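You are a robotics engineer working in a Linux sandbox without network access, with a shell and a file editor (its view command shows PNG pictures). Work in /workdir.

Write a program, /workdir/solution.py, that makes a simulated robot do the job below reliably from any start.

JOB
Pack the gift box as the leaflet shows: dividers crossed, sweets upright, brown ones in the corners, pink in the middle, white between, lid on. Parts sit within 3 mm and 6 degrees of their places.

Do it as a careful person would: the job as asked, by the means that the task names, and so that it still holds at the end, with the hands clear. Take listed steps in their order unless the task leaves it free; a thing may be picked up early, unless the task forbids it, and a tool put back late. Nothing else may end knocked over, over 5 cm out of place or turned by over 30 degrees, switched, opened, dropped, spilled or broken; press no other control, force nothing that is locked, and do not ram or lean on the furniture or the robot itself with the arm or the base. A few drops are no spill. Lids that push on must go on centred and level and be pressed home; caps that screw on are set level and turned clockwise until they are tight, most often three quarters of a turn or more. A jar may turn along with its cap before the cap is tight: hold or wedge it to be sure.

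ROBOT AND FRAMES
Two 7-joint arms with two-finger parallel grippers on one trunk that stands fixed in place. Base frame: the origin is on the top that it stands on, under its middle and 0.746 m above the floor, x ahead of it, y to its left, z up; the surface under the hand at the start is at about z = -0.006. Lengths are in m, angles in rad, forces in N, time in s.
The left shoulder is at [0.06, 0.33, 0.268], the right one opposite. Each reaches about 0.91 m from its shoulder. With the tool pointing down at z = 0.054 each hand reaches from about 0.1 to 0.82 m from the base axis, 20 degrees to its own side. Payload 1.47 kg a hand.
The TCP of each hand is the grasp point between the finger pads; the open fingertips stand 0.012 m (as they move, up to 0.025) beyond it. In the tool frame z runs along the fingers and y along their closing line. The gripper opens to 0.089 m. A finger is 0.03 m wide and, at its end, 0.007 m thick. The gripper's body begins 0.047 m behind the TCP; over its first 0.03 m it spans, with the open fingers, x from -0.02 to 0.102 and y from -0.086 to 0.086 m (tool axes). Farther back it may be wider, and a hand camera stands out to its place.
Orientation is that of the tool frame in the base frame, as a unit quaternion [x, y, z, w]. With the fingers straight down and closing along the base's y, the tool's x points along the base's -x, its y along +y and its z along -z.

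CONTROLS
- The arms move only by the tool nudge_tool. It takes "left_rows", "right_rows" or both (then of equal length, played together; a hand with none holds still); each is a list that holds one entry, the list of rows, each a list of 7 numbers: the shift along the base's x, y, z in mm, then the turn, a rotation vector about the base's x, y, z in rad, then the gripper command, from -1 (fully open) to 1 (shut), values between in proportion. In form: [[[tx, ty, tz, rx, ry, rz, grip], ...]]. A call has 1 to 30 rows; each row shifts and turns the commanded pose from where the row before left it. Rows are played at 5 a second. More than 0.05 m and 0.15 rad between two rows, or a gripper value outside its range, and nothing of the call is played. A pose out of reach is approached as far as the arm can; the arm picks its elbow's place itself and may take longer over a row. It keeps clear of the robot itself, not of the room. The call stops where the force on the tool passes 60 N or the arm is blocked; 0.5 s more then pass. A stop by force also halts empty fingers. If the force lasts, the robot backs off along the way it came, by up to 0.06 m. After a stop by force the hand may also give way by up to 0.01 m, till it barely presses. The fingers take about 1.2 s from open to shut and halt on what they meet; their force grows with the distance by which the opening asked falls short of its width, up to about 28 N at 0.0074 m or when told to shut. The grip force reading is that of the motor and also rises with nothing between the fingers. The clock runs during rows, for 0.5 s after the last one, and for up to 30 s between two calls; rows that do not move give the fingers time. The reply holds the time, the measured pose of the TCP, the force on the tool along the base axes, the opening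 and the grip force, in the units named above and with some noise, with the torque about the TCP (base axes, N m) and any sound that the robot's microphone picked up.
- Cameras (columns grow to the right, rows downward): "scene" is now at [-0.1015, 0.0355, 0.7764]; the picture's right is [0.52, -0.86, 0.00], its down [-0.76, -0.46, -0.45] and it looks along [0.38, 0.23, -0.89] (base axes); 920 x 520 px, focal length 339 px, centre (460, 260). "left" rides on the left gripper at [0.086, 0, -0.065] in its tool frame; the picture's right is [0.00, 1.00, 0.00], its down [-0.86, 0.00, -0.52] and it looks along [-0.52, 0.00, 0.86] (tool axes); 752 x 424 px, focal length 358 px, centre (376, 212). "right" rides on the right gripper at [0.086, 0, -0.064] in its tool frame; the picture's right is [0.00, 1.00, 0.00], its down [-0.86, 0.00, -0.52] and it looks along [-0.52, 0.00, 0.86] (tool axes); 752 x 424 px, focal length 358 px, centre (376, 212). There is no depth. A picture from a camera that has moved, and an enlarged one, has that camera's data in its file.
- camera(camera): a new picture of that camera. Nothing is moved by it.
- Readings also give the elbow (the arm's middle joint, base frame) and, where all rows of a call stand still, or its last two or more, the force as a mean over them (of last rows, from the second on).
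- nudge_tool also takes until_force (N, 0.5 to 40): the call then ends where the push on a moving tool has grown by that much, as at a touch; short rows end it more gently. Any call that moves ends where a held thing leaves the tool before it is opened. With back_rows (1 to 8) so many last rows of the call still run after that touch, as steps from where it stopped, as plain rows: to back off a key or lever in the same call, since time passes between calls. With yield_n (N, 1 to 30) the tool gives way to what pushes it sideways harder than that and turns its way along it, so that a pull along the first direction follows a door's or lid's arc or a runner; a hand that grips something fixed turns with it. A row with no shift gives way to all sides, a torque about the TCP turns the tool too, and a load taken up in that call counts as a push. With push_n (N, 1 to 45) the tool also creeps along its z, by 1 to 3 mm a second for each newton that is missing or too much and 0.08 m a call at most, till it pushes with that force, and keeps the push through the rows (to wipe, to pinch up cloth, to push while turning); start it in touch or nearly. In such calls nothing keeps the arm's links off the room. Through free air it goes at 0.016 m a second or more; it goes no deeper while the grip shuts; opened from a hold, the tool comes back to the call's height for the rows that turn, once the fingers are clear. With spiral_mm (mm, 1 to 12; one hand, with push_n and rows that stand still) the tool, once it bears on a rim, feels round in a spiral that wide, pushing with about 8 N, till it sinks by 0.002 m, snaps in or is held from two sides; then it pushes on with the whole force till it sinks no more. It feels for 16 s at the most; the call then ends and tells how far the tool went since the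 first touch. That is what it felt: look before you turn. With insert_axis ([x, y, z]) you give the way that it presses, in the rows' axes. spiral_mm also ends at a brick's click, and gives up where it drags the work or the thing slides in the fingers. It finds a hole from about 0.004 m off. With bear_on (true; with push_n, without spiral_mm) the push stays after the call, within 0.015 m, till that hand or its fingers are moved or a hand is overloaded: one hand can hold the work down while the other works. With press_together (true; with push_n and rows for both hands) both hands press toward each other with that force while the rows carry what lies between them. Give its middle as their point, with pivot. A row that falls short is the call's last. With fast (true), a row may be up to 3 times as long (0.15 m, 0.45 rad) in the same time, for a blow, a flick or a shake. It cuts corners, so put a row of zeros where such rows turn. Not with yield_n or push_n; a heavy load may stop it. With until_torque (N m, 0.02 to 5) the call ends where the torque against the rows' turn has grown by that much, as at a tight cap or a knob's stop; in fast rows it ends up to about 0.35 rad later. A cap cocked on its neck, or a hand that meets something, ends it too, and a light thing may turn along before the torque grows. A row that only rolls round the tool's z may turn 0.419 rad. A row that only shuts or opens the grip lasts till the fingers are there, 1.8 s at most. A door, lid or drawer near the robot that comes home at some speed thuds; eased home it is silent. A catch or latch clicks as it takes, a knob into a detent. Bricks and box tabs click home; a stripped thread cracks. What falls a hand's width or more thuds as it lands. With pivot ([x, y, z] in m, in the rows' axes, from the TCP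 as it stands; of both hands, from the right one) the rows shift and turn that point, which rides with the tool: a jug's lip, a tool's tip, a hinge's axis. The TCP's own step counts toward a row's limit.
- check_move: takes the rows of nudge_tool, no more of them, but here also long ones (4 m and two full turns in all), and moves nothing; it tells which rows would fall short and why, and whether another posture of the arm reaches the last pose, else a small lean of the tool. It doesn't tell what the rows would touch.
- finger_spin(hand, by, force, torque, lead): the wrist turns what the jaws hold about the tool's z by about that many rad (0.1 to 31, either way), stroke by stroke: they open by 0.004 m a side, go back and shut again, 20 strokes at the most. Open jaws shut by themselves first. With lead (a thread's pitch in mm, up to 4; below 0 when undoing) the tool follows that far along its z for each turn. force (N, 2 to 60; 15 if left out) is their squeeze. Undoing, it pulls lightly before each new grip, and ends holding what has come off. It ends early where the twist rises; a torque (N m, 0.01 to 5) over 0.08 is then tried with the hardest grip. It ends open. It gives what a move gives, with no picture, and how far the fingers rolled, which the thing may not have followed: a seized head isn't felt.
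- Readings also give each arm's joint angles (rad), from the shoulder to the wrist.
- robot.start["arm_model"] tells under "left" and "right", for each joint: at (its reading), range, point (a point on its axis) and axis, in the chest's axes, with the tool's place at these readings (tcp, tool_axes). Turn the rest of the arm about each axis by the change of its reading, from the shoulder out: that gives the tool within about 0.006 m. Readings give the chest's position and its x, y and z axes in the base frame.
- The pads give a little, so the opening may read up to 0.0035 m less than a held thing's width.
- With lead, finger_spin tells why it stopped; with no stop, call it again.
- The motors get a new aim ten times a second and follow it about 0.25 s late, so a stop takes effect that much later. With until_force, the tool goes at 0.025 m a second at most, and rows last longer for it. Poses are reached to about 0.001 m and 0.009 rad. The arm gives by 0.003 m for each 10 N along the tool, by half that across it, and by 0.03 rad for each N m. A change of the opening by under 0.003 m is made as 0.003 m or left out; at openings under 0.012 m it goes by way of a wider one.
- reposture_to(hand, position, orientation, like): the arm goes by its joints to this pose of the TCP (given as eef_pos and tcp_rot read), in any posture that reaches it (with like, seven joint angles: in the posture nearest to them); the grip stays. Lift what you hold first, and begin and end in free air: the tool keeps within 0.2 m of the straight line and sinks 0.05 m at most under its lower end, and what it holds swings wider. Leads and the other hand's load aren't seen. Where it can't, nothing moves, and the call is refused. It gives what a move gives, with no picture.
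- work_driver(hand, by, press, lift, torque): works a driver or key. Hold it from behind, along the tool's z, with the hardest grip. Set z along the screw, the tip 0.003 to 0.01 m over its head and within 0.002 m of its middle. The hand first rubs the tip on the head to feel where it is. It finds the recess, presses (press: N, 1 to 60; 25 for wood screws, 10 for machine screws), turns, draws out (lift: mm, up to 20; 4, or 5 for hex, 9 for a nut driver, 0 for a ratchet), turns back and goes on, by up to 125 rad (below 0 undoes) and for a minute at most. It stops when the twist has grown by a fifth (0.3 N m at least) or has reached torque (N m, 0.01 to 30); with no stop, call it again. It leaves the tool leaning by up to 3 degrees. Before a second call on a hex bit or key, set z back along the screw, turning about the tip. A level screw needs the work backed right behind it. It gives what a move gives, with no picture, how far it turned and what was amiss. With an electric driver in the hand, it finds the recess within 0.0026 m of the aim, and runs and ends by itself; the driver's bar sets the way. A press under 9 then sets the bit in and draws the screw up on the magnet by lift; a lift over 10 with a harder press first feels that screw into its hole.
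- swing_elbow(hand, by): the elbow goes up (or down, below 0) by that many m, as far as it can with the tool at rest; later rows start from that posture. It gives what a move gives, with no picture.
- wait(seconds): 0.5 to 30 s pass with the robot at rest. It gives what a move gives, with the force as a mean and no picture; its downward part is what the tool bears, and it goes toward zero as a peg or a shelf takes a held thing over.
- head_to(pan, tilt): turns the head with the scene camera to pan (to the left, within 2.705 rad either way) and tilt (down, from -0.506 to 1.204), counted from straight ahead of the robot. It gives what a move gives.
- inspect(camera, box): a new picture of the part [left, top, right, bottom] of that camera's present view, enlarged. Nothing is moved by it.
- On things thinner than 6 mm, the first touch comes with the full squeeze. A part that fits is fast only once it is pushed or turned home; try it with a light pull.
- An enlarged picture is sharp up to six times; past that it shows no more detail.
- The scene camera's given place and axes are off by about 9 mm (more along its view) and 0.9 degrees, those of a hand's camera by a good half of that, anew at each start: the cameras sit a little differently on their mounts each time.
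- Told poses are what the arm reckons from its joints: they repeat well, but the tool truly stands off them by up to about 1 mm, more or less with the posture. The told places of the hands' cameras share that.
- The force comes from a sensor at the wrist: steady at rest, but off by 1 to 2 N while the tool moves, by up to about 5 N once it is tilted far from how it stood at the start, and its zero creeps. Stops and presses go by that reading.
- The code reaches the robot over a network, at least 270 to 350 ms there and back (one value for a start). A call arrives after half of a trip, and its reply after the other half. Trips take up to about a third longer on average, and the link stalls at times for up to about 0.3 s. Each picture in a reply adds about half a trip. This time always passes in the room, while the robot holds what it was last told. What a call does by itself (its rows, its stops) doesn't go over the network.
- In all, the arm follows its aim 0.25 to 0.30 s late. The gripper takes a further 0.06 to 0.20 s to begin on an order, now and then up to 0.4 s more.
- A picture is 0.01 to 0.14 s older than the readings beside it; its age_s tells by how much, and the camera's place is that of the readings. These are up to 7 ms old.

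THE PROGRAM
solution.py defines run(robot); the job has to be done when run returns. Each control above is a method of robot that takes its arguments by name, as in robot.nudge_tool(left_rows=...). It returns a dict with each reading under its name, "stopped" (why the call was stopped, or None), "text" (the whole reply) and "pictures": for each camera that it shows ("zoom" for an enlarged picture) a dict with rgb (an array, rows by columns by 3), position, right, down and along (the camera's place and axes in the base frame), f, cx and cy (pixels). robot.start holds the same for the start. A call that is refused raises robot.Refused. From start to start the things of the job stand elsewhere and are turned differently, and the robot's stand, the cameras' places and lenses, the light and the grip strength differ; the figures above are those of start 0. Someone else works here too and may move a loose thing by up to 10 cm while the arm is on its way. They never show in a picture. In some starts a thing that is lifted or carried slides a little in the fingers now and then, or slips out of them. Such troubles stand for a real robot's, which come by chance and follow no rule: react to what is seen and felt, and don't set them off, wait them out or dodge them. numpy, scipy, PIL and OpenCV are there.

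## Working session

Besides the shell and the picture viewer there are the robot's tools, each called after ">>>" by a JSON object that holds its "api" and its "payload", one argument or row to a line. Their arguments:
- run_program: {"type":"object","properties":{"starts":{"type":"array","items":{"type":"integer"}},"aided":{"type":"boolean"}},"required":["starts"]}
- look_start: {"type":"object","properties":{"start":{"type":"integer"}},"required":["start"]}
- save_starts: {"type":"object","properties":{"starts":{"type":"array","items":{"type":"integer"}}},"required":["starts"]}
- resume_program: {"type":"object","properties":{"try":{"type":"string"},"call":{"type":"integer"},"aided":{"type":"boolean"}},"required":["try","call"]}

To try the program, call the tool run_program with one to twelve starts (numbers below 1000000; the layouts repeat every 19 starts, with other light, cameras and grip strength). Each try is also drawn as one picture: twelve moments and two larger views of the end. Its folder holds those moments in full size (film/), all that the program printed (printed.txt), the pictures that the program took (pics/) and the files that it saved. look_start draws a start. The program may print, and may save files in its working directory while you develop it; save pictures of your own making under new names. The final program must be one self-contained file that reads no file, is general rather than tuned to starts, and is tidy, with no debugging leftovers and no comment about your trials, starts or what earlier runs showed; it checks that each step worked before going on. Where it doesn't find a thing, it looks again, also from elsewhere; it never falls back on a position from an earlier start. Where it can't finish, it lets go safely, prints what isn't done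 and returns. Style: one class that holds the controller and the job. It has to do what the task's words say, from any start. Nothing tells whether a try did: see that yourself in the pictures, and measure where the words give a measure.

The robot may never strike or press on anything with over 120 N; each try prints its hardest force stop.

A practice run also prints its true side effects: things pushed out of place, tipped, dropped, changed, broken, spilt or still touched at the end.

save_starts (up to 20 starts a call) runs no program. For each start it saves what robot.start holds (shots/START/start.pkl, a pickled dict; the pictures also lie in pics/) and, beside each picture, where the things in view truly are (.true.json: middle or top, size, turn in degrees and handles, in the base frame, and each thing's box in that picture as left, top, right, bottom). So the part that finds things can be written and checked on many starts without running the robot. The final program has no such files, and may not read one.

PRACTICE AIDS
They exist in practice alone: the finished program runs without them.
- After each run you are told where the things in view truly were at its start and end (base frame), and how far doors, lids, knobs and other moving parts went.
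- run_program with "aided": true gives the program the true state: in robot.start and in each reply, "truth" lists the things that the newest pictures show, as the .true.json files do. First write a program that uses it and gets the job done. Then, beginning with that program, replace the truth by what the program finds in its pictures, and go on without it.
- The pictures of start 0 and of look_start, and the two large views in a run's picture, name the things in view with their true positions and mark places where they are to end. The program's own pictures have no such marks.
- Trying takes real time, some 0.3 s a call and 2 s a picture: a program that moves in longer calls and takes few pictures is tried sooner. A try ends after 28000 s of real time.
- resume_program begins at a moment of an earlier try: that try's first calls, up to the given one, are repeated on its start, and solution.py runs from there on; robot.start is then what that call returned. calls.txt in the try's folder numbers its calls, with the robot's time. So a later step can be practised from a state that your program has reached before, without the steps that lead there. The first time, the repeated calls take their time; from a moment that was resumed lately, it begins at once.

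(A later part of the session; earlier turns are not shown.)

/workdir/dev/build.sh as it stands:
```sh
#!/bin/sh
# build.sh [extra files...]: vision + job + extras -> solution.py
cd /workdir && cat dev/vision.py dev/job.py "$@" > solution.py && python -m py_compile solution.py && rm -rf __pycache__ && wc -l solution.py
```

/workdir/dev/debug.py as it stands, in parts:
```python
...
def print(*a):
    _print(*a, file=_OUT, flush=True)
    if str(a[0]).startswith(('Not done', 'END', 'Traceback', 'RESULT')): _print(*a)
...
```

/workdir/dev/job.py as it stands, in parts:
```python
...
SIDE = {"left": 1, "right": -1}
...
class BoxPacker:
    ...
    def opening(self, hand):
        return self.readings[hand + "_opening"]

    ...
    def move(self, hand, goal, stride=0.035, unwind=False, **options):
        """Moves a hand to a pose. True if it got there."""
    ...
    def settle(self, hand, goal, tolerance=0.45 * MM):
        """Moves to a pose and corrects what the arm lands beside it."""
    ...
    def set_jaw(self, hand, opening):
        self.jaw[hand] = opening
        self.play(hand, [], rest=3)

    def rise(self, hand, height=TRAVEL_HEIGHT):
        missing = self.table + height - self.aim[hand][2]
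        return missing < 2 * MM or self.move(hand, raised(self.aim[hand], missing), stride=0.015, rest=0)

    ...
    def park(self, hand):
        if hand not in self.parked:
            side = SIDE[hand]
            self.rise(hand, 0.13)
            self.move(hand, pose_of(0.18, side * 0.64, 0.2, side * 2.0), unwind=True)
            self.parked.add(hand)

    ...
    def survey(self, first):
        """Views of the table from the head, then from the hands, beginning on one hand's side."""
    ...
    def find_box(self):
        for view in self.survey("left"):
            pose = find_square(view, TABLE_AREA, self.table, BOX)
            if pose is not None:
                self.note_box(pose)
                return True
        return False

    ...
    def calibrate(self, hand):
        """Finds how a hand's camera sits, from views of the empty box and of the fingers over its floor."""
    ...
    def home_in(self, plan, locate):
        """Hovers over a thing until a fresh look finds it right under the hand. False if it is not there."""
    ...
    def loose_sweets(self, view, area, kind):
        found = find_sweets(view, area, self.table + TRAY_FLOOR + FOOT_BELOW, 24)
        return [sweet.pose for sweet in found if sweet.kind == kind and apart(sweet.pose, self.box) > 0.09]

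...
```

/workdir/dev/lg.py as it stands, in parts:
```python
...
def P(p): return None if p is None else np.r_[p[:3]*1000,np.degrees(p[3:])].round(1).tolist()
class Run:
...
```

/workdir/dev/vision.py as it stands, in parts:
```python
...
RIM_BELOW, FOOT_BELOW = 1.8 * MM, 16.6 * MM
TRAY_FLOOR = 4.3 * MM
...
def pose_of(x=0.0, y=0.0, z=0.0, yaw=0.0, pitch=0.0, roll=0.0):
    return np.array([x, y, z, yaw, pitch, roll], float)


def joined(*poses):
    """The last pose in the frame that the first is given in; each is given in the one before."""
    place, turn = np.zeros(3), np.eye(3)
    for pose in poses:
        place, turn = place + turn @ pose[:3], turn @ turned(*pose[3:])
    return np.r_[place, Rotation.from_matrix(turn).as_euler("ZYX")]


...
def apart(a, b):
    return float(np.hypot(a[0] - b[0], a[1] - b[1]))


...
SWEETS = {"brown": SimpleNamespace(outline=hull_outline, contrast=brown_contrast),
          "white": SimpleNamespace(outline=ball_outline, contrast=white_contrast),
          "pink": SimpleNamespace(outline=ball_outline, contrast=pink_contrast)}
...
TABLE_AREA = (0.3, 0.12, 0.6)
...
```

```bash
cd /workdir && cat dev/job.py
```

```text
# ---------------------------------------------------------------- the robot and the job

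SIDE = {"left": 1, "right": -1}
OTHER = {"left": "right", "right": "left"}
SHOULDER = {"left": np.array([0.06, 0.33]), "right": np.array([0.06, -0.33])}
OPEN = 88.8 * MM
# A hand's pose is that of its nearly shut fingertips: z up the fingers, the camera toward -x.
FINGER = 24.8 * MM
TRAVEL_HEIGHT = 75 * MM

LOWER_SLOTS = [pose_of(way * CELL / 2, 0, BOX_FLOOR + DIVIDER_HALF[2], QUARTER) for way in (1, -1)]
UPPER_SLOTS = [pose_of(0, way * CELL / 2, BOX_FLOOR + DIVIDER_HALF[2]) for way in (-1, 1)]
CELLS = {"pink": [(0, 0)],
         "white": [(0, 1), (1, 0), (-1, 0), (0, -1)],
         "brown": [(1, 1), (-1, 1), (1, -1), (-1, -1)]}


class BoxPacker:
    def __init__(self, robot):
        self.robot = robot
        self.readings = dict(robot.start)
        self.jaw = dict.fromkeys(SIDE, OPEN)
        self.aim = {}
        for hand, side in SIDE.items():
            pose = self.hand_pose(hand)
            wound = self.bearing(hand, pose) + side * (np.pi + self.readings[hand + "_joint angles"][6])
            pose[3] = wound + wrapped(pose[3] - wound)
            self.aim[hand] = pose
        self.parked = set()
        self.lens = {}
        self.table = -5 * MM
        self.box = None

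    # ------------------------------------------------------------ moving

    def hand_pose(self, hand):
        turn = Rotation.from_quat(self.readings[hand + "_tcp_rot"]) * Rotation.from_euler("Y", np.pi)
        return np.r_[self.readings[hand + "_eef_pos"] - turn.apply([0, 0, FINGER]), turn.as_euler("ZYX")]

    def opening(self, hand):
        return self.readings[hand + "_opening"]

    @staticmethod
    def bearing(hand, pose):
        return np.arctan2(pose[1] - SHOULDER[hand][1], pose[0] - SHOULDER[hand][0])

    def twist(self, hand, pose):
        """How far the wrist is from one end of its range, which spans nearly a full turn."""
        return SIDE[hand] * (pose[3] - self.bearing(hand, pose)) % (2 * np.pi)

    def unwound(self, hand, pose):
        """The same pose, with its yaw counted so that the wrist stays in its range on the way."""
        return np.r_[pose[:3], self.bearing(hand, pose) + SIDE[hand] * self.twist(hand, pose), pose[4:]]

    def rows(self, hand, start, goal, stride, turn=0.14):
        """Rows that lead from one pose to another, straight but for a bow round the arm's own foot."""
        def path(count):
            poses = np.linspace(start, goal, count + 1)
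            offsets = poses[:, :2] - SHOULDER[hand]
            radii = np.linalg.norm(offsets, axis=1, keepdims=True)
            least = np.linspace(*np.minimum(radii[[0, -1]], 0.28), count + 1)
            poses[:, :2] += offsets * (np.maximum(least / radii, 1) - 1)
            return poses

        length = 40 * np.linalg.norm(np.diff(path(40)[:, :3], axis=0), axis=1).max()
        poses = path(int(max(length / stride, np.linalg.norm(goal[3:] - start[3:]) / turn)) + 1)
        turns = Rotation.from_euler("ZYX", poses[:, 3:])
        shifts = np.diff(poses[:, :3] + turns.apply([0, 0, FINGER]), axis=0) / MM
        steps = np.c_[shifts, (turns[1:] * turns[:-1].inv()).as_rotvec()]
        return [step + [self.grip_command(hand)] for step in steps.tolist()]

    def grip_command(self, hand):
        return float(np.clip(1 - 2 * self.jaw[hand] / OPEN, -1, 1))

    def play(self, hand, rows, rest=1, **options):
        """Plays the rows and `rest` still ones. True if something stopped them."""
        rows = rows + [[0.0] * 6 + [self.grip_command(hand)]] * rest
        for first in range(0, len(rows), 30):
            self.readings.update(self.robot.nudge_tool(**{hand + "_rows": [rows[first:first + 30]]}, **options))
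            if self.readings["stopped"]:
                return True
        return False

    def move(self, hand, goal, stride=0.035, unwind=False, **options):
        """Moves a hand to a pose. True if it got there."""
        start = self.aim[hand]
        if unwind:
            goal = self.unwound(hand, goal)
        else:
            goal = np.r_[goal[:3], start[3] + wrapped(goal[3] - start[3]), goal[4:]]
        self.parked.discard(hand)
        stopped = self.play(hand, self.rows(hand, start, goal, stride), **options)
        pose = self.hand_pose(hand)
        arrived = not stopped and np.linalg.norm(pose[:3] - goal[:3]) < 6 * MM
        self.aim[hand] = goal if arrived else self.unwound(hand, pose)
        return arrived

    def feel(self, hand, goal, force=3.0):
        """Moves slowly toward a pose. True if the hand touched something on the way."""
        return not self.move(hand, goal, stride=2 * MM, rest=2, until_force=force)

    def settle(self, hand, goal, tolerance=0.45 * MM):
        """Moves to a pose and corrects what the arm lands beside it."""
        arrived = self.move(hand, goal, stride=0.015, rest=2)
        for _ in range(3):
            error = goal[:3] - self.hand_pose(hand)[:3]
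            if not arrived or abs(error).max() < tolerance:
                break
            arrived = self.move(hand, self.aim[hand] + pose_of(*(0.7 * error)), rest=2)
        return arrived

    def set_jaw(self, hand, opening):
        self.jaw[hand] = opening
        self.play(hand, [], rest=3)

    def rise(self, hand, height=TRAVEL_HEIGHT):
        missing = self.table + height - self.aim[hand][2]
        return missing < 2 * MM or self.move(hand, raised(self.aim[hand], missing), stride=0.015, rest=0)

    def travel(self, hand, goal):
        """Goes to a pose, over the things on the table and with the other arm out of the way."""
        self.park(OTHER[hand])
        over = raised(goal, max(0.0, self.table + TRAVEL_HEIGHT - goal[2]))
        return self.rise(hand) and self.move(hand, over, unwind=True, rest=2)

    def park(self, hand):
        if hand not in self.parked:
            side = SIDE[hand]
            self.rise(hand, 0.13)
            self.move(hand, pose_of(0.18, side * 0.64, 0.2, side * 2.0), unwind=True)
            self.parked.add(hand)

    def can_reach(self, hand, poses):
        self.park(OTHER[hand])
        route = [self.aim[hand]]
        for pose in poses:
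            pose = self.unwound(hand, pose)
            route += [raised(pose, 0.06), pose, raised(pose, 0.06)]
        rows = [row for leg in zip(route, route[1:]) for row in self.rows(hand, *leg, 0.15, 0.6)]
        return "every row is in reach" in self.robot.check_move(**{hand + "_rows": [rows]})["text"]

    def strain(self, hand, pose):
        """How awkward a pose is: near the wrist's stop, far out, or with the camera by the leaflet."""
        margin = np.pi - abs(self.twist(hand, pose) - np.pi)
        distance = apart(placed(pose, [0, 0, 0.15]), SHOULDER[hand])
        if margin < 0.25 or not 0.15 < distance < 0.72:
            return np.inf
        return (ramp(margin, 0.7, 0.25) + distance + 2 * ramp(distance, 0.2, 0.15)
                + 0.2 * abs(wrapped(pose[3])) + 2 * ramp(abs(wrapped(pose[3])), 1.9, 2.8))

    def choose(self, things, grips, places):
        """The easiest hand, grip, and equivalent poses of a thing and its place that are in reach."""
        options = []
        for hand, thing, (cost, grip), place in product(SIDE, things, grips, places):
            poses = [joined(thing, grip), joined(self.box, place, grip)]
            cost += sum(self.strain(hand, pose) for pose in poses) + 0.3 * (hand in self.parked)
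            cost += 0.2 * abs(wrapped(poses[0][3] - poses[1][3]))
            if cost < np.inf:
                options.append((cost, poses, SimpleNamespace(hand=hand, thing=thing, grip=grip, place=place)))
        options.sort(key=lambda option: option[0])
        for band in np.unique([int(option[0] / 4) for option in options]):
            batch = [option for option in options if int(option[0] / 4) == band]
            first = batch[0][2].hand
            for _, poses, plan in sorted(batch, key=lambda option: option[2].hand != first):
                if self.can_reach(plan.hand, poses):
                    return plan
        return None

    # ------------------------------------------------------------ looking

    def look(self, hand):
        picture = self.robot.camera(camera=hand)["pictures"][hand]
        view = make_view(picture, self.lens.get(hand, np.zeros(7)))
        if hand in self.lens:
            hide_fingers(view, self.hand_pose(hand), self.opening(hand))
        return view

    def scene_view(self, hand):
        """An enlarged view of the half of the table that is on this hand's side."""
        lens = self.robot.start["pictures"]["scene"]
        middle = np.array([lens["cx"] - SIDE[hand] * 0.27 * lens["f"], lens["cy"]])
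        half = np.array([0.42, 0.237]) * lens["f"]
        part = np.r_[middle - half, middle + half].astype(int).tolist()
        return make_view(self.robot.inspect(camera="scene", box=part)["pictures"]["zoom"], np.zeros(7))

    def survey(self, first):
        """Views of the table from the head, then from the hands, beginning on one hand's side."""
        hands = (first, OTHER[first])
        for hand in hands:
            self.park(hand)
        for hand in hands:
            yield self.scene_view(hand)
        for hand in hands:
            self.jaw[hand] = OPEN
            for y in (0.24, 0.44, 0.04):
                self.park(OTHER[hand])
                self.rise(hand, 0.2)
                self.travel(hand, pose_of(0.28, SIDE[hand] * y, 0.22, SIDE[hand] * QUARTER, 0.3))
                yield self.look(hand)

    def note_box(self, pose):
        """Keeps the box's pose, with its sides numbered as before."""
        before = 0.0 if self.box is None else self.box[3]
        self.box = pose_of(*pose[:3], before + wrapped(pose[3] - before, QUARTER))

    def find_box(self):
        for view in self.survey("left"):
            pose = find_square(view, TABLE_AREA, self.table, BOX)
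            if pose is not None:
                self.note_box(pose)
                return True
        return False

    def measure_box(self, view):
        """Updates the box's pose from a close view. Returns how far it had moved, or None if it is not seen."""
        before = self.box
        guesses = [before, find_square(view, (*before[:2], 0.22), self.table, BOX)]
        guesses = [pose_of(*guess[:2], self.table, guess[3]) for guess in guesses if guess is not None]
        pose, share = best_fit(view, BOX, guesses, [5 * MM, 5 * MM, 0.5 * MM, 0.05, 0, 0], 4 * MM)
        if share < 0.35:
            return None
        self.note_box(pose)
        return apart(self.box, before) + BOX_OUTER * abs(self.box[3] - before[3])

    def calibrate(self, hand):
        """Finds how a hand's camera sits, from views of the empty box and of the fingers over its floor."""
        self.jaw[hand] = 60 * MM
        yaw = min((0, SIDE[hand] * QUARTER), key=lambda turn: self.strain(hand, self.box + pose_of(yaw=turn)))
        views = []
        for offset in ((0.02, 0.04, 0.15), (0, -0.025, 0.085), (0, 0, 0.018)):
            goal = joined(self.box, pose_of(yaw=yaw), pose_of(*offset))
            if not self.travel(hand, goal) or (offset[2] < TRAVEL_HEIGHT and self.feel(hand, goal)):
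                return False
            views.append(self.look(hand))
            if offset[2] > TRAVEL_HEIGHT:
                pose = find_square(views[-1], (*goal[:2], 0.25), self.table, BOX)
                if pose is None:
                    self.find_box()
                    return False
                self.note_box(pose)
                self.box[2] = self.table
        fingers = joined(self.hand_pose(hand), pose_of(z=3.9 * MM))
        lens, box, share = fit_lens(views, np.r_[pose[:3], self.box[3:]], fingers, self.opening(hand))
        if share < 0.45:
            return False
        self.lens[hand], self.table = lens, box[2]
        self.note_box(box)
        return True

    def home_in(self, plan, locate):
        """Hovers over a thing until a fresh look finds it right under the hand. False if it is not there."""
        for _ in range(4):
            if not self.travel(plan.hand, joined(plan.thing, plan.grip)):
                return False
            seen = locate(self.look(plan.hand), plan.thing)
            if seen is None:
                return False
            moved, plan.thing = apart(seen, plan.thing), seen
            if moved < 3 * MM:
                return True
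        return False

    # ------------------------------------------------------------ dividers

    def loose_dividers(self, view, area, spread):
        found = find_dividers(view, area, self.table + DIVIDER_IN_RACK, spread)
        return [pose for pose in found if apart(pose, self.box) > BOX_OUTER]

    def find_divider(self, slots_up):
        for view in self.survey("left"):
            found = [pose for pose in self.loose_dividers(view, TABLE_AREA, LEVEL)
                     if (notch_depth(view, pose) > 0.14) == slots_up]
            if found:
                pose = max(found, key=lambda pose: pose[0])
                return np.r_[pose[:2], self.table + DIVIDER_IN_RACK, pose[3:]]
        return None

    def pick_divider(self, slot, slots_up):
        def locate(view, near):
            found = [pose for pose in self.loose_dividers(view, (*near[:2], 0.14), SLIDING)
                     if apart(pose, near) < 0.035 and (notch_depth(view, pose) > 0.14) == slots_up]
            if not found:
                return None
            pose = min(found, key=lambda pose: apart(pose, near))
            return pose_of(*pose[:3], near[3] + wrapped(pose[3] - near[3], np.pi))

        divider = self.find_divider(slots_up)
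        if divider is None:
            return None
        grips = [(abs(along) * 50 + abs(lean) * 8, pose_of(along, 0, 8 * MM * abs(lean), pitch=lean))
                 for along in (0, -CELL, CELL) for lean in (0, -0.25, 0.25, 0.5)]
        flips = [pose_of(), pose_of(yaw=np.pi)]
        plan = self.choose([divider + flip for flip in flips], grips, [slot + flip for flip in flips])
        if plan is None:
            return None
        hand = plan.hand
        self.jaw[hand] = 20 * MM
        if not self.home_in(plan, locate):
            return None
        goal = joined(plan.thing, plan.grip)
        if not self.settle(hand, raised(goal, 18 * MM)) or self.feel(hand, goal):
            return None
        self.set_jaw(hand, 0)
        plan.held = joined(inverse(self.hand_pose(hand)), plan.thing) * [1, 0, 1, 0, 1, 0]
        self.look(hand)
        self.move(hand, raised(self.aim[hand], 15 * MM), stride=4 * MM, rest=0)
        return plan

    def insert_divider(self, plan):
        hand = plan.hand
        over_rim = BOX_TOP - BOX_FLOOR
        if not self.travel(hand, joined(self.box, plan.place, inverse(plan.held))):
            return False
        for height in (over_rim + 8 * MM, over_rim + 2.5 * MM):
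            view = self.look(hand)
            if self.measure_box(view) is None:
                return False
            view = seen_from(self.hand_pose(hand), view)
            held, share = fit([view], DIVIDER, slid_to_corners(view, plan.held, 12 * MM),
                              [5 * MM, 0.5 * MM, 0, 0.01, 0.02, 0], 1.2 * MM)
            goal = joined(self.box, plan.place, inverse(held))
            self.settle(hand, raised(goal, height))
        self.look(hand)
        self.feel(hand, raised(goal, -3 * MM))
        short = self.hand_pose(hand)[2] - goal[2]
        print('short', short * 1000, self.readings[hand + '_ft_force'])
        self.set_jaw(hand, 14 * MM)
        self.rise(hand, 0.09)
        self.look(hand)
        return True

    def pack_divider(self, slot, slots_up):
        plan = self.pick_divider(slot, slots_up)
        return plan is not None and self.insert_divider(plan)

    # ------------------------------------------------------------ sweets

    def loose_sweets(self, view, area, kind):
        found = find_sweets(view, area, self.table + TRAY_FLOOR + FOOT_BELOW, 24)
        return [sweet.pose for sweet in found if sweet.kind == kind and apart(sweet.pose, self.box) > 0.09]

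    def find_sweet(self, kind):
        for view in self.survey("right"):
            for pose in self.loose_sweets(view, TABLE_AREA, kind):
                return pose_of(*pose[:2], self.table + TRAY_FLOOR + FOOT_BELOW)
        return None

    def pack_sweet(self, kind, cell):
        def locate(view, near):
            found = self.loose_sweets(view, (*near[:2], 0.055), kind)
            return pose_of(*min(found, key=lambda pose: apart(pose, near))[:3], near[3]) if found else None

        sweet = self.find_sweet(kind)
        if sweet is None:
            return False
        tips, ask = self.trial()
        back = 9 * MM if all(cell) else 0
        place = pose_of(cell[0] * CELL, cell[1] * CELL, BOX_FLOOR + FOOT_BELOW, np.arctan2(cell[1], cell[0]))
        grips = [(0, pose_of(-back, 0, tips - FOOT_BELOW, yaw)) for yaw in (0, np.pi)]
        plan = self.choose([sweet + pose_of(yaw=k * np.pi / 4) for k in range(8)], grips, [place])
        if plan is None:
            return False
        hand = plan.hand
        self.jaw[hand] = 44 * MM
        if not self.home_in(plan, locate):
            return False
        self.settle(hand, joined(plan.thing, plan.grip))
        self.look(hand)
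        self.set_jaw(hand, ask)
        print('grip', tips, ask, self.opening(hand), self.readings[hand + '_grasp_force'])
        plan.held = joined(inverse(self.hand_pose(hand)), plan.thing) * [1, 0, 1, 1, 0, 0]
        self.look(hand)
        if not self.travel(hand, joined(self.box, place, inverse(plan.held))):
            return False
        for height in (45 * MM, 27.2 * MM):
            view = self.look(hand)
            if self.measure_box(view) is None:
                return False
            held, share = fit([seen_from(self.hand_pose(hand), view)], SWEETS[kind], plan.held,
                              [3 * MM, 0.5 * MM, 0.5 * MM, 0, 0, 0], 3 * MM)
            goal = joined(self.box, place, inverse(held))
            goal[2] = self.box[2] + height
            self.settle(hand, goal)
        self.look(hand)
        print('release', self.opening(hand), self.readings[hand + '_grasp_force'], self.readings[hand + '_ft_force'])
        self.set_jaw(hand, 33.5 * MM)
        self.move(hand, raised(self.aim[hand], 16 * MM), stride=5 * MM, rest=0)
        self.rise(hand)
        self.play(hand, [])
        view = self.look(hand)
        self.measure_box(view)
        pose, share = fit([seen_from(self.box, view)], SWEETS[kind], place, [5 * MM, 5 * MM, 0, 0, 0, 0], 5 * MM)
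        print('RESULT', kind, cell, tips, ask, (pose - place)[:2] * 1000, share)
        return True

    # ------------------------------------------------------------ lid

    def find_lid(self):
        for view in self.survey("left"):
            pose = find_square(view, TABLE_AREA, self.table, LID)
            if pose is not None:
                return np.r_[pose[:2], self.table, pose[3:]]
        return None

    def put_lid(self):
        def locate(view, near):
            pose = find_square(view, (*near[:2], 0.22), self.table, LID)
            if pose is None:
                return None
            return pose_of(*pose[:3], near[3] + wrapped(pose[3] - near[3], QUARTER))

        lid = self.find_lid()
        if lid is None:
            return False
        turns = [pose_of(yaw=k * QUARTER) for k in range(4)]
        plan = self.choose([lid + turn for turn in turns], [(0, pose_of(z=LID_TOP + 2 * MM))],
                           [raised(turn, BOX_TOP) for turn in turns])
        if plan is None:
            return False
        hand = plan.hand
        self.jaw[hand] = 60 * MM
        self.travel(hand, raised(joined(self.box, plan.place, plan.grip), 0.02))
        self.measure_box(self.look(hand))
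        if not self.home_in(plan, locate):
            return False
        self.settle(hand, joined(plan.thing, plan.grip))
        self.set_jaw(hand, 30 * MM)
        plan.held = joined(inverse(self.hand_pose(hand)), plan.thing)
        self.look(hand)
        if not self.travel(hand, joined(self.box, plan.place, inverse(plan.held))):
            return False
        held, share = fit([seen_from(self.hand_pose(hand), self.look(hand))], LID, plan.held,
                          [5 * MM, 5 * MM, 2 * MM, 0.1, 0.03, 0.03], 5 * MM)
        goal = joined(self.box, plan.place, inverse(held))
        self.settle(hand, raised(goal, 3 * MM))
        self.feel(hand, raised(goal, -25 * MM), 4)
        print('lid depth', (self.hand_pose(hand)[2] - goal[2]) * 1000, self.readings[hand + '_ft_force'], self.readings[hand + '_moment'])
        self.feel(hand, raised(goal, -25 * MM), 15)
        print('lid depth', (self.hand_pose(hand)[2] - goal[2]) * 1000, self.readings[hand + '_ft_force'], self.readings[hand + '_moment'])
        self.look(hand)
        self.set_jaw(hand, 60 * MM)
        self.rise(hand, 0.14)
        self.play(hand, [])
        self.look(hand)
        return True

    # ------------------------------------------------------------ the job

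    def steps(self):
        yield "find the box", self.find_box, ()
        for hand in ("right", "left"):
            yield f"calibrate the {hand} camera", self.calibrate, (hand,)
        for slots, slots_up in ((LOWER_SLOTS, True), (UPPER_SLOTS, False)):
            for slot in slots:
                yield f"divider with its slots {'up' if slots_up else 'down'}", self.pack_divider, (slot, slots_up)
        for kind, cells in CELLS.items():
            for cell in cells:
                yield f"{kind} sweet", self.pack_sweet, (kind, cell)
        yield "lid", self.put_lid, ()

    def work(self):
        self.robot.head_to(pan=0.0, tilt=1.1)
        for hand in SIDE:
            self.move(hand, np.r_[0.35, self.aim[hand][1], 0.28, self.aim[hand][3:]])
        steps = list(self.steps())
        for number, (_, step, arguments) in enumerate(steps):
            if not any(step(*arguments) for _ in range(2)):
                print("Not done:", ", ".join(name for name, _, _ in steps[number:]))
                break
        for hand in SIDE:
            self.park(hand)


def run(robot):
    BoxPacker(robot).work()
```

```bash
cd /workdir && cat dev/debug.py dev/x1.py dev/lg.py dev/show.py dev/dbg.sh
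```

```text
# ================= debug tail
import sys, pickle, traceback
np.set_printoptions(precision=2, suppress=True, linewidth=200)
_LOG = []
_OUT = open('debug.txt', 'w'); _print = print
def print(*a):
    _print(*a, file=_OUT, flush=True)
    if str(a[0]).startswith(('Not done', 'END', 'Traceback', 'RESULT')): _print(*a)
def _p(p): return None if p is None else np.r_[p[:3] * 1000, np.degrees(p[3:])].round(1).tolist()
_fit = fit
def fit(views, model, prior, spread, *a, **k):
    r = _fit(views, model, prior, spread, *a, **k)
    fr = sys._getframe(1)
    if 'self' in fr.f_locals:
        name = [n for n, m in dict(BOX=BOX, LID=LID, DIV=DIVIDER, **SWEETS).items() if m is model] or ['?']
        print('    fit', fr.f_code.co_name, name[0], _p(r[0]), 'd', _p(r[0] - prior), round(float(r[1]), 2))
        _LOG[-1].setdefault('fits', []).append((name[0], np.array(prior), r[0], views[0].origin, views[0].axes))
    return r
_bf = best_fit
def best_fit(view, model, guesses, *a):
    r = _bf(view, model, guesses, *a); fr = sys._getframe(1)
    if 'self' in fr.f_locals:
        name = [n for n, m in dict(BOX=BOX, LID=LID, DIV=DIVIDER, **SWEETS).items() if m is model] or ['?']
        print('    fit', fr.f_code.co_name, name[0], _p(r[0]), 'd', _p(r[0] - guesses[0]), round(float(r[1]), 2))
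        _LOG[-1].setdefault('fits', []).append((name[0], np.array(guesses[0]), r[0], view.origin, view.axes))
    return r
_fl = fit_lens
def fit_lens(*a):
    r = _fl(*a); print('    lens', _p(r[0][:6]), round(r[0][6], 4), _p(r[1]), r[2]); return r
class _Robot:
    def __init__(s, r): s.r = r; s.start = r.start; s.Refused = r.Refused; s.n = 0; s.job = None
    def __getattr__(s, name):
        def call(**k):
            s.n += 1
            r = getattr(s.r, name)(**k)
            if r.get('pictures'):
                fr = sys._getframe(2); cam = k.get('camera'); j = s.job
                e = dict(n=s.n, cam=cam, where=fr.f_code.co_name, line=fr.f_lineno, truth=r.get('truth'), lens=j.lens.get(cam), box=j.box, table=j.table,
                         hand=j.hand_pose(cam) if cam in SIDE else None, opening=j.opening(cam) if cam in SIDE else None)
                _LOG.append(e); print('   look', len(_LOG) - 1, 'call', s.n, cam, e['where'])
            if r.get('stopped') and 'as much as was asked' not in r['stopped']:
                print('   STOPPED call', s.n, r['stopped'])
            if name == 'check_move' and 'every row' not in r['text']: print('   check', list(k), r['text'][:330].replace('\n', ' '))
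            for key in r:
                if 'sound' in key or 'heard' in key: print('   SOUND call', s.n, key, r[key])
            return r
        return call
def _wrap(name):
    f = getattr(BoxPacker, name)
    def g(self, *a, **k):
        top = name in _TOP
        if top: print('>>', name, [x for x in a if isinstance(x, (str, tuple, bool))], 'call', self.robot.n, 't', self.readings['time_s'])
        r = f(self, *a, **k)
        if name == 'choose' and r: print('  plan', r.hand, _p(r.thing), _p(r.grip), _p(r.place))
        elif name == 'move':
            if not r and 'until_force' not in k: print('   SHORT call', self.robot.n, a[0], _p(a[1]), _p(self.hand_pose(a[0])))
        elif name == 'feel':
            if r: print('   touch call', self.robot.n, _p(self.hand_pose(a[0]) - a[1])[:3], self.readings[a[0] + '_ft_force'], self.readings[a[0] + '_moment'])
        elif name == 'settle':
            e = self.hand_pose(a[0]) - a[1]; e[3] = wrapped(e[3]); print('    settle', _p(e))
        elif r is None or r is False or r is np.False_: print('<< FAILED', name, 'call', self.robot.n)
        return r
    setattr(BoxPacker, name, g)
_TOP = [n for n in vars(BoxPacker) if n.split('_')[0] in ('pack', 'put', 'calibrate', 'pick', 'insert', 'find', 'home', 'right', 'stand', 'centre', 'seat', 'lower', 'press')]
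for _n in _TOP + ['choose', 'move', 'settle', 'feel']: _wrap(_n)
def run(robot):
    r = _Robot(robot); r.job = BoxPacker(r)
    try:
        _main(r.job)
    except Exception:
        print(traceback.format_exc())
    print('END t', r.job.readings['time_s'], 'calls', r.n)
    pickle.dump(_LOG, open('log.pkl', 'wb'))
def _main(job): job.work()
BoxPacker.trial = lambda self: (.013, .0293)
import pickle,glob,json,sys,time
from vision import *
import vision
from tv import overlay,err
np.set_printoptions(precision=2,suppress=True,linewidth=200)
def P(p): return None if p is None else np.r_[p[:3]*1000,np.degrees(p[3:])].round(1).tolist()
class Run:
    def __init__(s,pat):
        s.d=sorted(glob.glob('runs/'+pat))[-1]; s.log=pickle.load(open(s.d+'/log.pkl','rb'))
        s.fs=[f for f in sorted(glob.glob(s.d+'/pics/*.png'),key=lambda f:int(f.split('/')[-1].split('_')[0])) if '/000_' not in f][-len(s.log):]
    def pic(s,i):
        j=json.load(open(s.fs[i][:-3]+'json')); j['rgb']=cv2.imread(s.fs[i])[...,::-1]; return j
    def view(s,i):
        e=s.log[i]; l=e['lens']; v=make_view(s.pic(i),np.zeros(7) if l is None else l)
        if l is not None: hide_fingers(v,e['hand'],e['opening'])
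        return v
def runs(pat): return [Run(d[5:]) for d in sorted(glob.glob('runs/'+pat)) if glob.glob(d+'/log.pkl')]
# show.py RUN idx... : montage of looks by log index (half size with -h)
import sys,glob,cv2,numpy as np
a=sys.argv[1:]; half='-h' in a; a=[x for x in a if x!='-h']
d=sorted(glob.glob('runs/'+a[0]))[-1]
fs=[f for f in sorted(glob.glob(d+'/pics/*.png'),key=lambda f:int(f.split('/')[-1].split('_')[0])) if '/000_' not in f]
ims=[]
for i in a[1:]:
    im=cv2.resize(cv2.imread(fs[int(i)]),(500,282) if half else (752,424),interpolation=cv2.INTER_AREA); cv2.putText(im,i,(4,16),0,.5,(0,255,255),1); ims.append(im)
n=3 if half else min(2,len(ims))
while len(ims)%n: ims.append(ims[0]*0)
cv2.imwrite('pics/m.png',np.vstack([np.hstack(ims[i:i+n]) for i in range(0,len(ims),n)]))
#!/bin/sh
sed 's/, 0.0, 0.0\]/]/g; s/,//g; s/\.0\b//g' $(ls -d /workdir/runs/$1 | tail -1)/debug.txt
```

```bash
cd /workdir && ls runs && dev/dbg.sh 013_start3 | head -80; cat dev/x3.py; cat runs/013_start3/calls.txt | tail -30 | cut -c1-200
```

```text
002_start4
003_start6
004_start6
005_start6
006_start16
007_start0
007_start1
007_start11
007_start13
007_start14
007_start18
007_start2
007_start29
007_start3
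007_start5
007_start7
007_start9
008_start5
009_start5
010_start1
010_start13
010_start14
010_start18
010_start3
010_start9
011_start13
011_start14
011_start3
011_start9
012_start1
012_start13
012_start14
012_start18
012_start3
012_start9
013_start1
013_start14
013_start3
>> find_box [] call 3 t 4.5
   look 0 call 6 scene survey
>> calibrate ['right'] call 6 t 14.3
   look 1 call 9 right calibrate
   look 2 call 11 right calibrate
   look 3 call 15 right calibrate
    lens [-0.3 0.9 -1.1 0.3 -0.1 -0.2] -0.0028 [364.7 3 -1.7 11.3] 0.7954545454545454
>> find_sweet ['pink'] call 15 t 36.2
   look 4 call 18 scene survey
>> home_in [] call 18 t 46.6
   look 5 call 20 right home_in
   look 6 call 22 right home_in
    settle [0.3 0.5 -0.2 -0.2 -0.1 -0.1]
   look 7 call 30 right probe
T 0 4 29.7 2.1 []
    settle [-0.6 -0.4 -0.1 -0.2 -0.1 -0.1]
   STOPPED call 36 stopped in row 1 (right hand): the held thing left the tool; the commanded pose is now the measured one
   look 8 call 38 right probe
T 0 6 27.9 0 []
    settle [-0.3 0.3 -0.1 -0.2 -0.1 -0.1]
   look 9 call 46 right probe
T 0 8 27.9 0.1 []
    settle [0 -0.2 0 -0.2 -0.1 -0.1]
   look 10 call 54 right probe
T 0 10 27.9 0.1 []
    settle [0.6 -0 -0.1 -0.2 -0.1 -0.1]
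   look 11 call 62 right probe
T 0 11 27.9 0 []
    settle [0.3 0.2 0.1 -0.2 -0.1 -0.1]
   look 12 call 69 right probe
T 0 12 27.9 0 []
    settle [0.6 0 0.1 -0.2 -0.1 -0.1]
   look 13 call 77 right probe
T 0 13 27.9 0 []
    settle [-0.3 0 -0.2 -0.2 -0.1 -0.1]
   look 14 call 84 right probe
T 0 14 27.9 0 []
    settle [0.4 0.2 0 -0.2 -0.1 -0.1]
   look 15 call 92 right probe
T 0 15 27.9 0.2 []
    settle [0.6 -0.6 0.6 -0.2 -0.1 -0.1]
   look 16 call 100 right probe
T 0 16 27.9 0 []
    settle [-0.2 0.2 -0.6 -0.2 -0.1 -0.1]
   look 17 call 108 right probe
T 0 17 27.9 0 []
    settle [0.3 0 0 -0.2 -0.1 -0.1]
   look 18 call 115 right probe
T 0 18 27.9 0 []
    settle [-0.7 0.2 -0.3 -0.2 -0.1 -0.1]
   look 19 call 123 right probe
T 0 19 27.9 0 []
    settle [-0.4 0.4 0.2 -0.2 -0.1 -0.1]
   look 20 call 130 right probe
T 0 20 27.9 0.1 []
    settle [0.4 0.1 -0.1 -0.2 -0.1 -0.1]
   look 21 call 137 right probe
T 0 10 29.1 0 []
    settle [0.8 -0.2 0 -0.1 -0.1 -0.1]
   look 22 call 145 right probe
T -5 10 29.1 0.1 []
    settle [0.1 -0.2 0 -0.2 -0.1 -0.1]
   look 23 call 153 right probe
T -10 10 29.1 0.1 []
    settle [-0.5 0.3 -0.1 -0.1 -0.1 -0.1]
   look 24 call 161 right probe
T -15 10 29.1 0.1 []
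    settle [0 -0.2 0 -0.2 -0.1 -0.1]
   look 25 call 168 right probe
T -20 10 29.1 0 []
    settle [-0.1 0.3 0.2 -0 -0 -0.1]
   look 26 call 175 right probe
T -25 10 29.1 0 []
    settle [-0.7 0.2 0 -0.2 -0.1 0]
   look 27 call 183 right probe
T -30 10 29.1 0 []
    settle [-0.4 0.4 0.3 -0.3 -0.2 -0.1]
   look 28 call 190 right probe
T -35 10 29.1 0 []
    settle [0.2 -0.1 0 -0.2 -0.2 -0]
def _main(j):
    j.robot.head_to(pan=0.0, tilt=1.1)
    for hand in SIDE: j.move(hand, np.r_[0.35, j.aim[hand][1], 0.28, j.aim[hand][3:]])
    j.find_box(); h = 'right'; KIND = 'pink'
    j.calibrate(h) or j.calibrate(h)
    s = j.find_sweet(KIND); s[3] = -.3; j.jaw[h] = .044
    plan = SimpleNamespace(hand=h, thing=s, grip=pose_of(z=.016 - FOOT_BELOW))
    j.home_in(plan, lambda v, n: pose_of(*j.loose_sweets(v, (*n[:2], .15), KIND)[0][:3], n[3]))
    p = plan.thing
    def probe(yaw, tips, ask):
        j.settle(h, joined(p, pose_of(z=tips - FOOT_BELOW, yaw=np.radians(yaw)))); j.set_jaw(h, ask); j.play(h, [], rest=2)
        o, f = j.opening(h) * 1000, j.readings[h + '_grasp_force']; j.set_jaw(h, .04)
        p[:2] = _fit([j.look(h)], SWEETS[KIND], p, [.005, .005, 0, 0, 0, 0], .004)[0][:2]
        t = [t['yaw'] for t in _LOG[-1]['truth'] or [] if 'straw' in t['name']]
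        print('T', yaw, round(tips * 1000, 1), round(o, 1), f, t); return o
    for tips in (.004, .006, .008, .01, .011, .012, .013, .014, .015, .016, .017, .018, .019, .02): probe(0, tips, .028)
    for yaw in range(0, -95, -5): probe(yaw, .010, .029)
    for yaw in range(-90, 1, 6): probe(yaw, .0155, .0278)
    j.rise(h); j.park(h); j.robot.head_to(pan=2.0, tilt=0)
372 555.2 s nudge_tool
373 557.1 s nudge_tool
374 557.5 s camera
375 559.1 s nudge_tool
376 560.6 s nudge_tool
377 562.0 s nudge_tool
378 563.7 s nudge_tool
379 565.0 s nudge_tool
380 566.6 s nudge_tool
381 567.1 s camera
382 568.8 s nudge_tool
383 570.2 s nudge_tool
384 571.7 s nudge_tool
385 573.2 s nudge_tool
386 574.8 s nudge_tool
387 576.1 s nudge_tool
388 577.9 s nudge_tool
389 578.3 s camera
390 580.0 s nudge_tool
391 581.4 s nudge_tool
392 582.9 s nudge_tool
393 584.4 s nudge_tool
394 586.0 s nudge_tool
395 587.3 s nudge_tool
396 589.2 s nudge_tool
397 589.5 s camera
398 591.4 s nudge_tool
399 593.1 s nudge_tool
400 596.8 s nudge_tool
401 599.4 s head_to
```

View /workdir/start0/pics/000_scene.png

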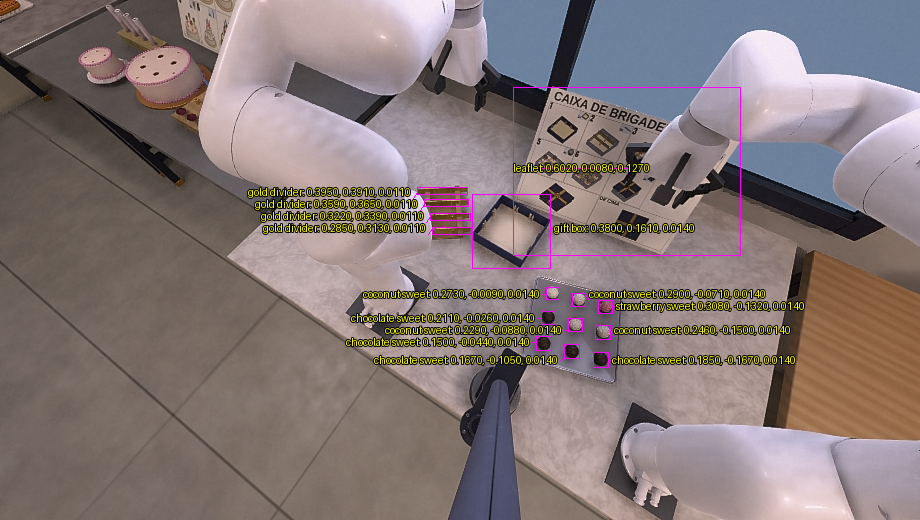

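```bash
cd /workdir && python dev/show.py 013_start3 5 6 7 8 9 10 -h && cat > dev/q.py <<'EOF'
from lg import *
r=Run('013_start3')
for i in range(4,12):
    e=r.log[i]; print(i,e['n'],P(e['hand']),e['opening'],[t for t in e['truth'] or [] if 'straw' in t['name']])
EOF
python dev/q.py; ls runs/013_start3; ls runs/013_start3/film
```

```text
4 18 None None []
5 20 [432.9, -294.7, 75.2, -17.2, -0.1, -0.1] 0.0441 []
6 22 [446.7, -305.4, 75.1, -17.4, -0.1, -0.1] 0.0441 []
7 30 [447.8, -306.6, 5.9, -17.4, -0.1, -0.1] 0.0399 []
8 38 [448.1, -306.5, 8.0, -17.4, -0.1, -0.1] 0.0399 []
9 46 [447.4, -307.9, 9.9, -17.4, -0.1, -0.1] 0.0399 []
10 54 [446.3, -310.1, 11.9, -17.4, -0.1, -0.1] 0.0399 []
11 62 [446.3, -311.5, 12.8, -17.4, -0.1, -0.1] 0.0399 []
calls.txt
debug.txt
film
film.png
log.pkl
pics
printed.txt
solution.py
00_0s.png
01_35s.png
02_57s.png
03_93s.png
04_117s.png
05_148s.png
06_186s.png
07_230s.png
08_287s.png
09_394s.png
10_490s.png
11_600s.png
```

View /workdir/pics/m.png

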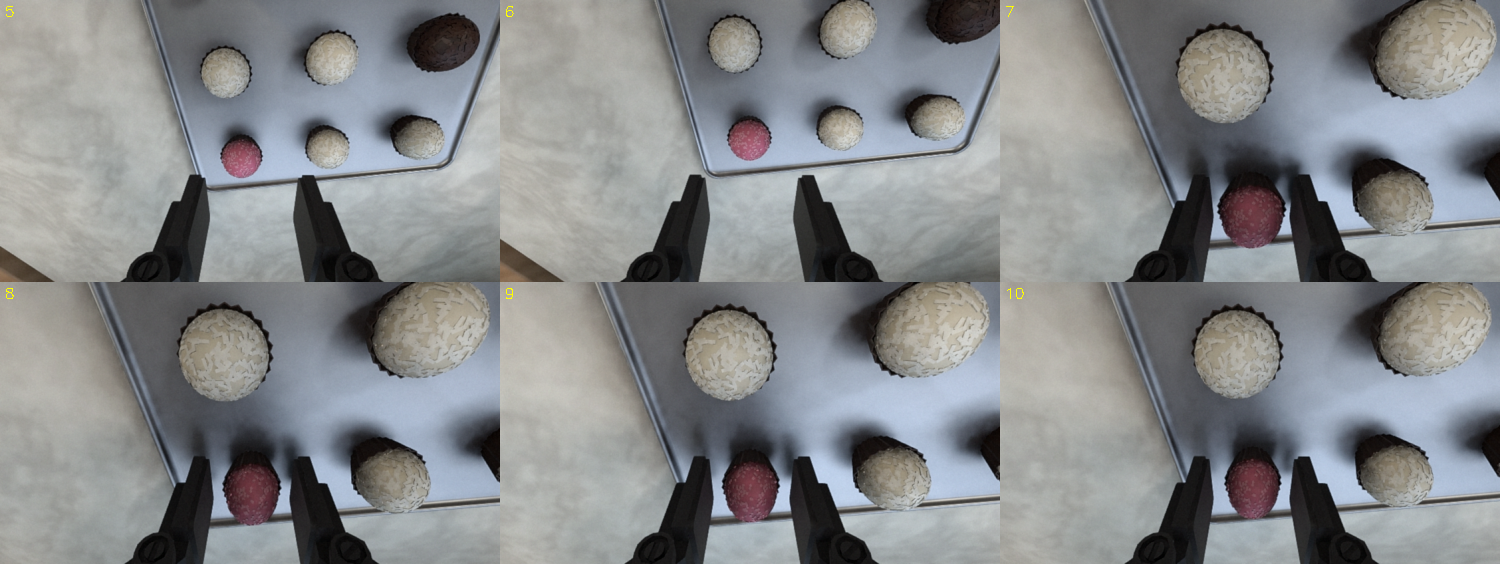

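```bash
cd /workdir && for s in 1 14; do echo start $s; grep '^T' runs/013_start$s/debug.txt | awk '{printf "%s/%s:%s,%s  ", $2,$3,$4,$5} END{print ""}'; grep STOP runs/013_start$s/debug.txt; done; grep -h -B1 -A3 'STOPPED' runs/01[012]_start*/debug.txt | grep -E 'grip|STOP|^T' | cut -c1-150
cat > dev/x4.py <<'EOF'
def _main(j):
    j.robot.head_to(pan=0.0, tilt=1.1)
    for hand in SIDE: j.move(hand, np.r_[0.35, j.aim[hand][1], 0.28, j.aim[hand][3:]])
    j.find_box(); h = 'right'
    j.calibrate(h) or j.calibrate(h)
    v = next(j.survey('right'))
    todo = [(k, p) for k in SWEETS for p in j.loose_sweets(v, TABLE_AREA, k)]
    for n, (KIND, s) in enumerate(todo[:8]):
        tips = (.010, .016, .007, .0145)[n % 4]
        s = pose_of(*s[:2], j.table + TRAY_FLOOR + FOOT_BELOW, -.3); j.jaw[h] = .044
        plan = SimpleNamespace(hand=h, thing=s, grip=pose_of(z=.016 - FOOT_BELOW))
        def loc(v, near):
            f = j.loose_sweets(v, (*near[:2], .055), KIND)
            return pose_of(*min(f, key=lambda p: apart(p, near))[:3], near[3]) if f else None
        if not j.home_in(plan, loc): continue
        j.settle(h, joined(plan.thing, pose_of(z=tips - FOOT_BELOW)))
        out = []; top = 0
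        for ask in np.arange(31, 21, -.5):
            j.set_jaw(h, .035); j.set_jaw(h, ask / 1000)
            o, f = j.opening(h) * 1000, j.readings[h + '_grasp_force']
            out.append('%.1f:%.1f/%.1f%s' % (ask, o, f, '!' if j.readings['stopped'] else ''))
            if j.readings['stopped'] or (top > 3 and f < .5): break
            top = max(top, f)
        print('T', KIND, tips, ' '.join(out))
        j.set_jaw(h, .044)
    j.rise(h); j.park(h); j.robot.head_to(pan=2.0, tilt=0)
EOF
dev/build.sh dev/debug.py dev/x4.py
```

```text
start 1
0/4.0:30.2,4.8  0/6.0:30.2,5.6  0/8.0:30.2,5.3  0/10.0:30.2,5.5  0/11.0:30.2,5.8  0/12.0:30.2,5.9  0/13.0:30.2,5.0  0/14.0:29.9,4.7  0/15.0:29.2,4.1  0/16.0:29.2,2.2  0/17.0:28.8,1.3  0/18.0:28.8,1.7  0/19.0:28.4,0.8  0/20.0:28.1,0.0  0/10.0:31.0,3.0  -5/10.0:31.3,4.0  -10/10.0:31.3,4.8  -15/10.0:31.3,4.4  -20/10.0:31.0,3.8  -25/10.0:30.2,2.3  -30/10.0:31.0,3.0  -35/10.0:31.3,2.9  -40/10.0:31.0,5.5  -45/10.0:31.3,3.7  -50/10.0:30.2,3.2  -55/10.0:29.9,2.4  -60/10.0:30.2,2.8  -65/10.0:31.0,3.2  -70/10.0:31.0,3.4  -75/10.0:31.0,3.8  -80/10.0:30.2,2.9  -85/10.0:29.9,2.8  -90/10.0:31.0,3.4  -90/15.5:29.2,3.2  -84/15.5:28.8,2.8  -78/15.5:29.2,4.1  -72/15.5:29.5,3.4  -66/15.5:29.5,2.8  -60/15.5:28.4,2.1  -54/15.5:28.4,0.7  -48/15.5:28.8,2.5  -42/15.5:29.2,3.9  -36/15.5:29.2,3.1  -30/15.5:28.8,2.7  -24/15.5:28.4,1.6  -18/15.5:28.8,1.6  -12/15.5:28.8,2.7  -6/15.5:29.2,2.8  0/15.5:28.8,2.6  
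   STOPPED call 201 stopped in row 3 (right hand): the held thing left the tool; the commanded pose is now the measured one
   STOPPED call 247 stopped in row 3 (right hand): the held thing left the tool; the commanded pose is now the measured one
   STOPPED call 308 stopped in row 3 (right hand): the held thing left the tool; the commanded pose is now the measured one
   STOPPED call 362 stopped in row 3 (right hand): the held thing left the tool; the commanded pose is now the measured one
   STOPPED call 363 stopped in row 2 (right hand): the held thing left the tool; the commanded pose is now the measured one
start 14
0/4.0:30.7,5.6  0/6.0:31.4,5.8  0/8.0:31.4,5.9  0/10.0:31.4,5.8  0/11.0:31.4,5.7  0/12.0:30.7,5.5  0/13.0:30.7,5.1  0/14.0:30.4,4.4  0/15.0:30.0,4.4  0/16.0:29.7,4.6  0/17.0:29.0,2.1  0/18.0:29.0,2.3  0/19.0:28.7,1.6  0/20.0:27.7,0.7  0/10.0:31.4,4.5  -5/10.0:31.4,3.2  -10/10.0:30.7,2.8  -15/10.0:31.4,3.7  -20/10.0:31.4,5.0  -25/10.0:31.7,3.9  -30/10.0:31.4,4.8  -35/10.0:31.4,2.7  -40/10.0:30.7,2.9  -45/10.0:31.4,3.0  -50/10.0:31.4,6.1  -55/10.0:31.4,5.4  -60/10.0:31.7,3.7  -65/10.0:30.7,4.6  -70/10.0:30.7,2.7  -75/10.0:31.4,3.2  -80/10.0:31.4,5.6  -85/10.0:31.4,5.4  -90/10.0:31.7,4.1  -90/15.5:29.7,3.8  -84/15.5:30.0,3.0  -78/15.5:29.7,5.0  -72/15.5:29.0,2.2  -66/15.5:29.0,3.1  -60/15.5:30.0,3.4  -54/15.5:30.0,4.7  -48/15.5:30.0,3.3  -42/15.5:29.0,4.4  -36/15.5:29.0,2.9  -30/15.5:29.7,2.9  -24/15.5:30.0,3.6  -18/15.5:29.7,4.3  -12/15.5:29.7,3.7  -6/15.5:29.0,4.0  0/15.5:30.0,3.6  
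   STOPPED call 25 stopped in row 3 (right hand): the held thing left the tool; the commanded pose is now the measured one
   STOPPED call 48 stopped in row 3 (right hand): the held thing left the tool; the commanded pose is now the measured one
T [13.   30.   33.5   8.   10.2  30.4   0.2   0.24 -0.21  0.55]
   STOPPED call 52 stopped in row 3 (right hand): the held thing left the tool; the commanded pose is now the measured one
   STOPPED call 389 stopped in row 3 (right hand): the held thing left the tool; the commanded pose is now the measured one
T [15.   29.4  36.    8.    8.3  30.    2.1  -0.15 -0.15  1.  ]
   STOPPED call 27 stopped in row 3 (right hand): the held thing left the tool; the commanded pose is now the measured one
   STOPPED call 28 stopped in row 3 (right hand): the held thing left the tool; the commanded pose is now the measured one
   STOPPED call 29 stopped in row 4 (right hand): the held thing left the tool; the commanded pose is now the measured one
   STOPPED call 206 stopped in row 3 (right hand): the held thing left the tool; the commanded pose is now the measured one
   STOPPED call 432 stopped in row 3 (right hand): the held thing left the tool; the commanded pose is now the measured one
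   STOPPED call 27 stopped in row 10 (right hand): the held thing left the tool; the commanded pose is now the measured one
Traceback (most recent call last):
1127 solution.py
```

>>> {"api": "run_program", "payload": {
  "starts": [1,3,9,14],
  "aided": true
}}

```text
start 1: the program ran to its end; ended at 637 s after 364 calls; force stops 0; side effects: none; picture: runs/014_start1/film.png
truly, at the start (base frame, m): 
truly, at the end (base frame, m): gift box middle [0.364, 0.045, 0.016], turned -4.0 degrees; chocolate sweet middle [0.199, -0.113, 0.015], turned 139.0 degrees; chocolate sweet middle [0.19, -0.176, 0.015], turned -176.0 degrees; chocolate sweet middle [0.183, -0.24, 0.015], turned -128.0 degrees; chocolate sweet middle [0.262, -0.12, 0.015], turned -81.0 degrees; coconut sweet middle [0.254, -0.184, 0.015], turned -33.0 degrees; coconut sweet middle [0.247, -0.248, 0.015], turned 13.0 degrees; coconut sweet middle [0.326, -0.128, 0.015], turned 59.0 degrees; coconut sweet middle [0.318, -0.192, 0.015], turned 107.0 degrees; strawberry sweet middle [0.31, -0.255, 0.015], turned 154.0 degrees; gift box lid middle [0.464, 0.441, 0.016], turned 77.0 degrees; spiked wheel middle [0.334, -0.941, 0.003], turned -21.0 degrees
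END t 634.0 calls 364

start 3: the program ran to its end; ended at 687 s after 381 calls; force stops 0; side effects: sweet strawberry1 broken; picture: runs/014_start3/film.png
truly, at the start (base frame, m): 
truly, at the end (base frame, m): 
END t 684.3 calls 381

start 9: the program ran to its end; ended at 731 s after 415 calls; force stops 0; side effects: none; picture: runs/014_start9/film.png
truly, at the start (base frame, m): 
truly, at the end (base frame, m): 
END t 727.7 calls 415

start 14: the program ran to its end; ended at 723 s after 422 calls; force stops 0; side effects: none; picture: runs/014_start14/film.png
truly, at the start (base frame, m): 
truly, at the end (base frame, m): 
END t 719.8 calls 422
```

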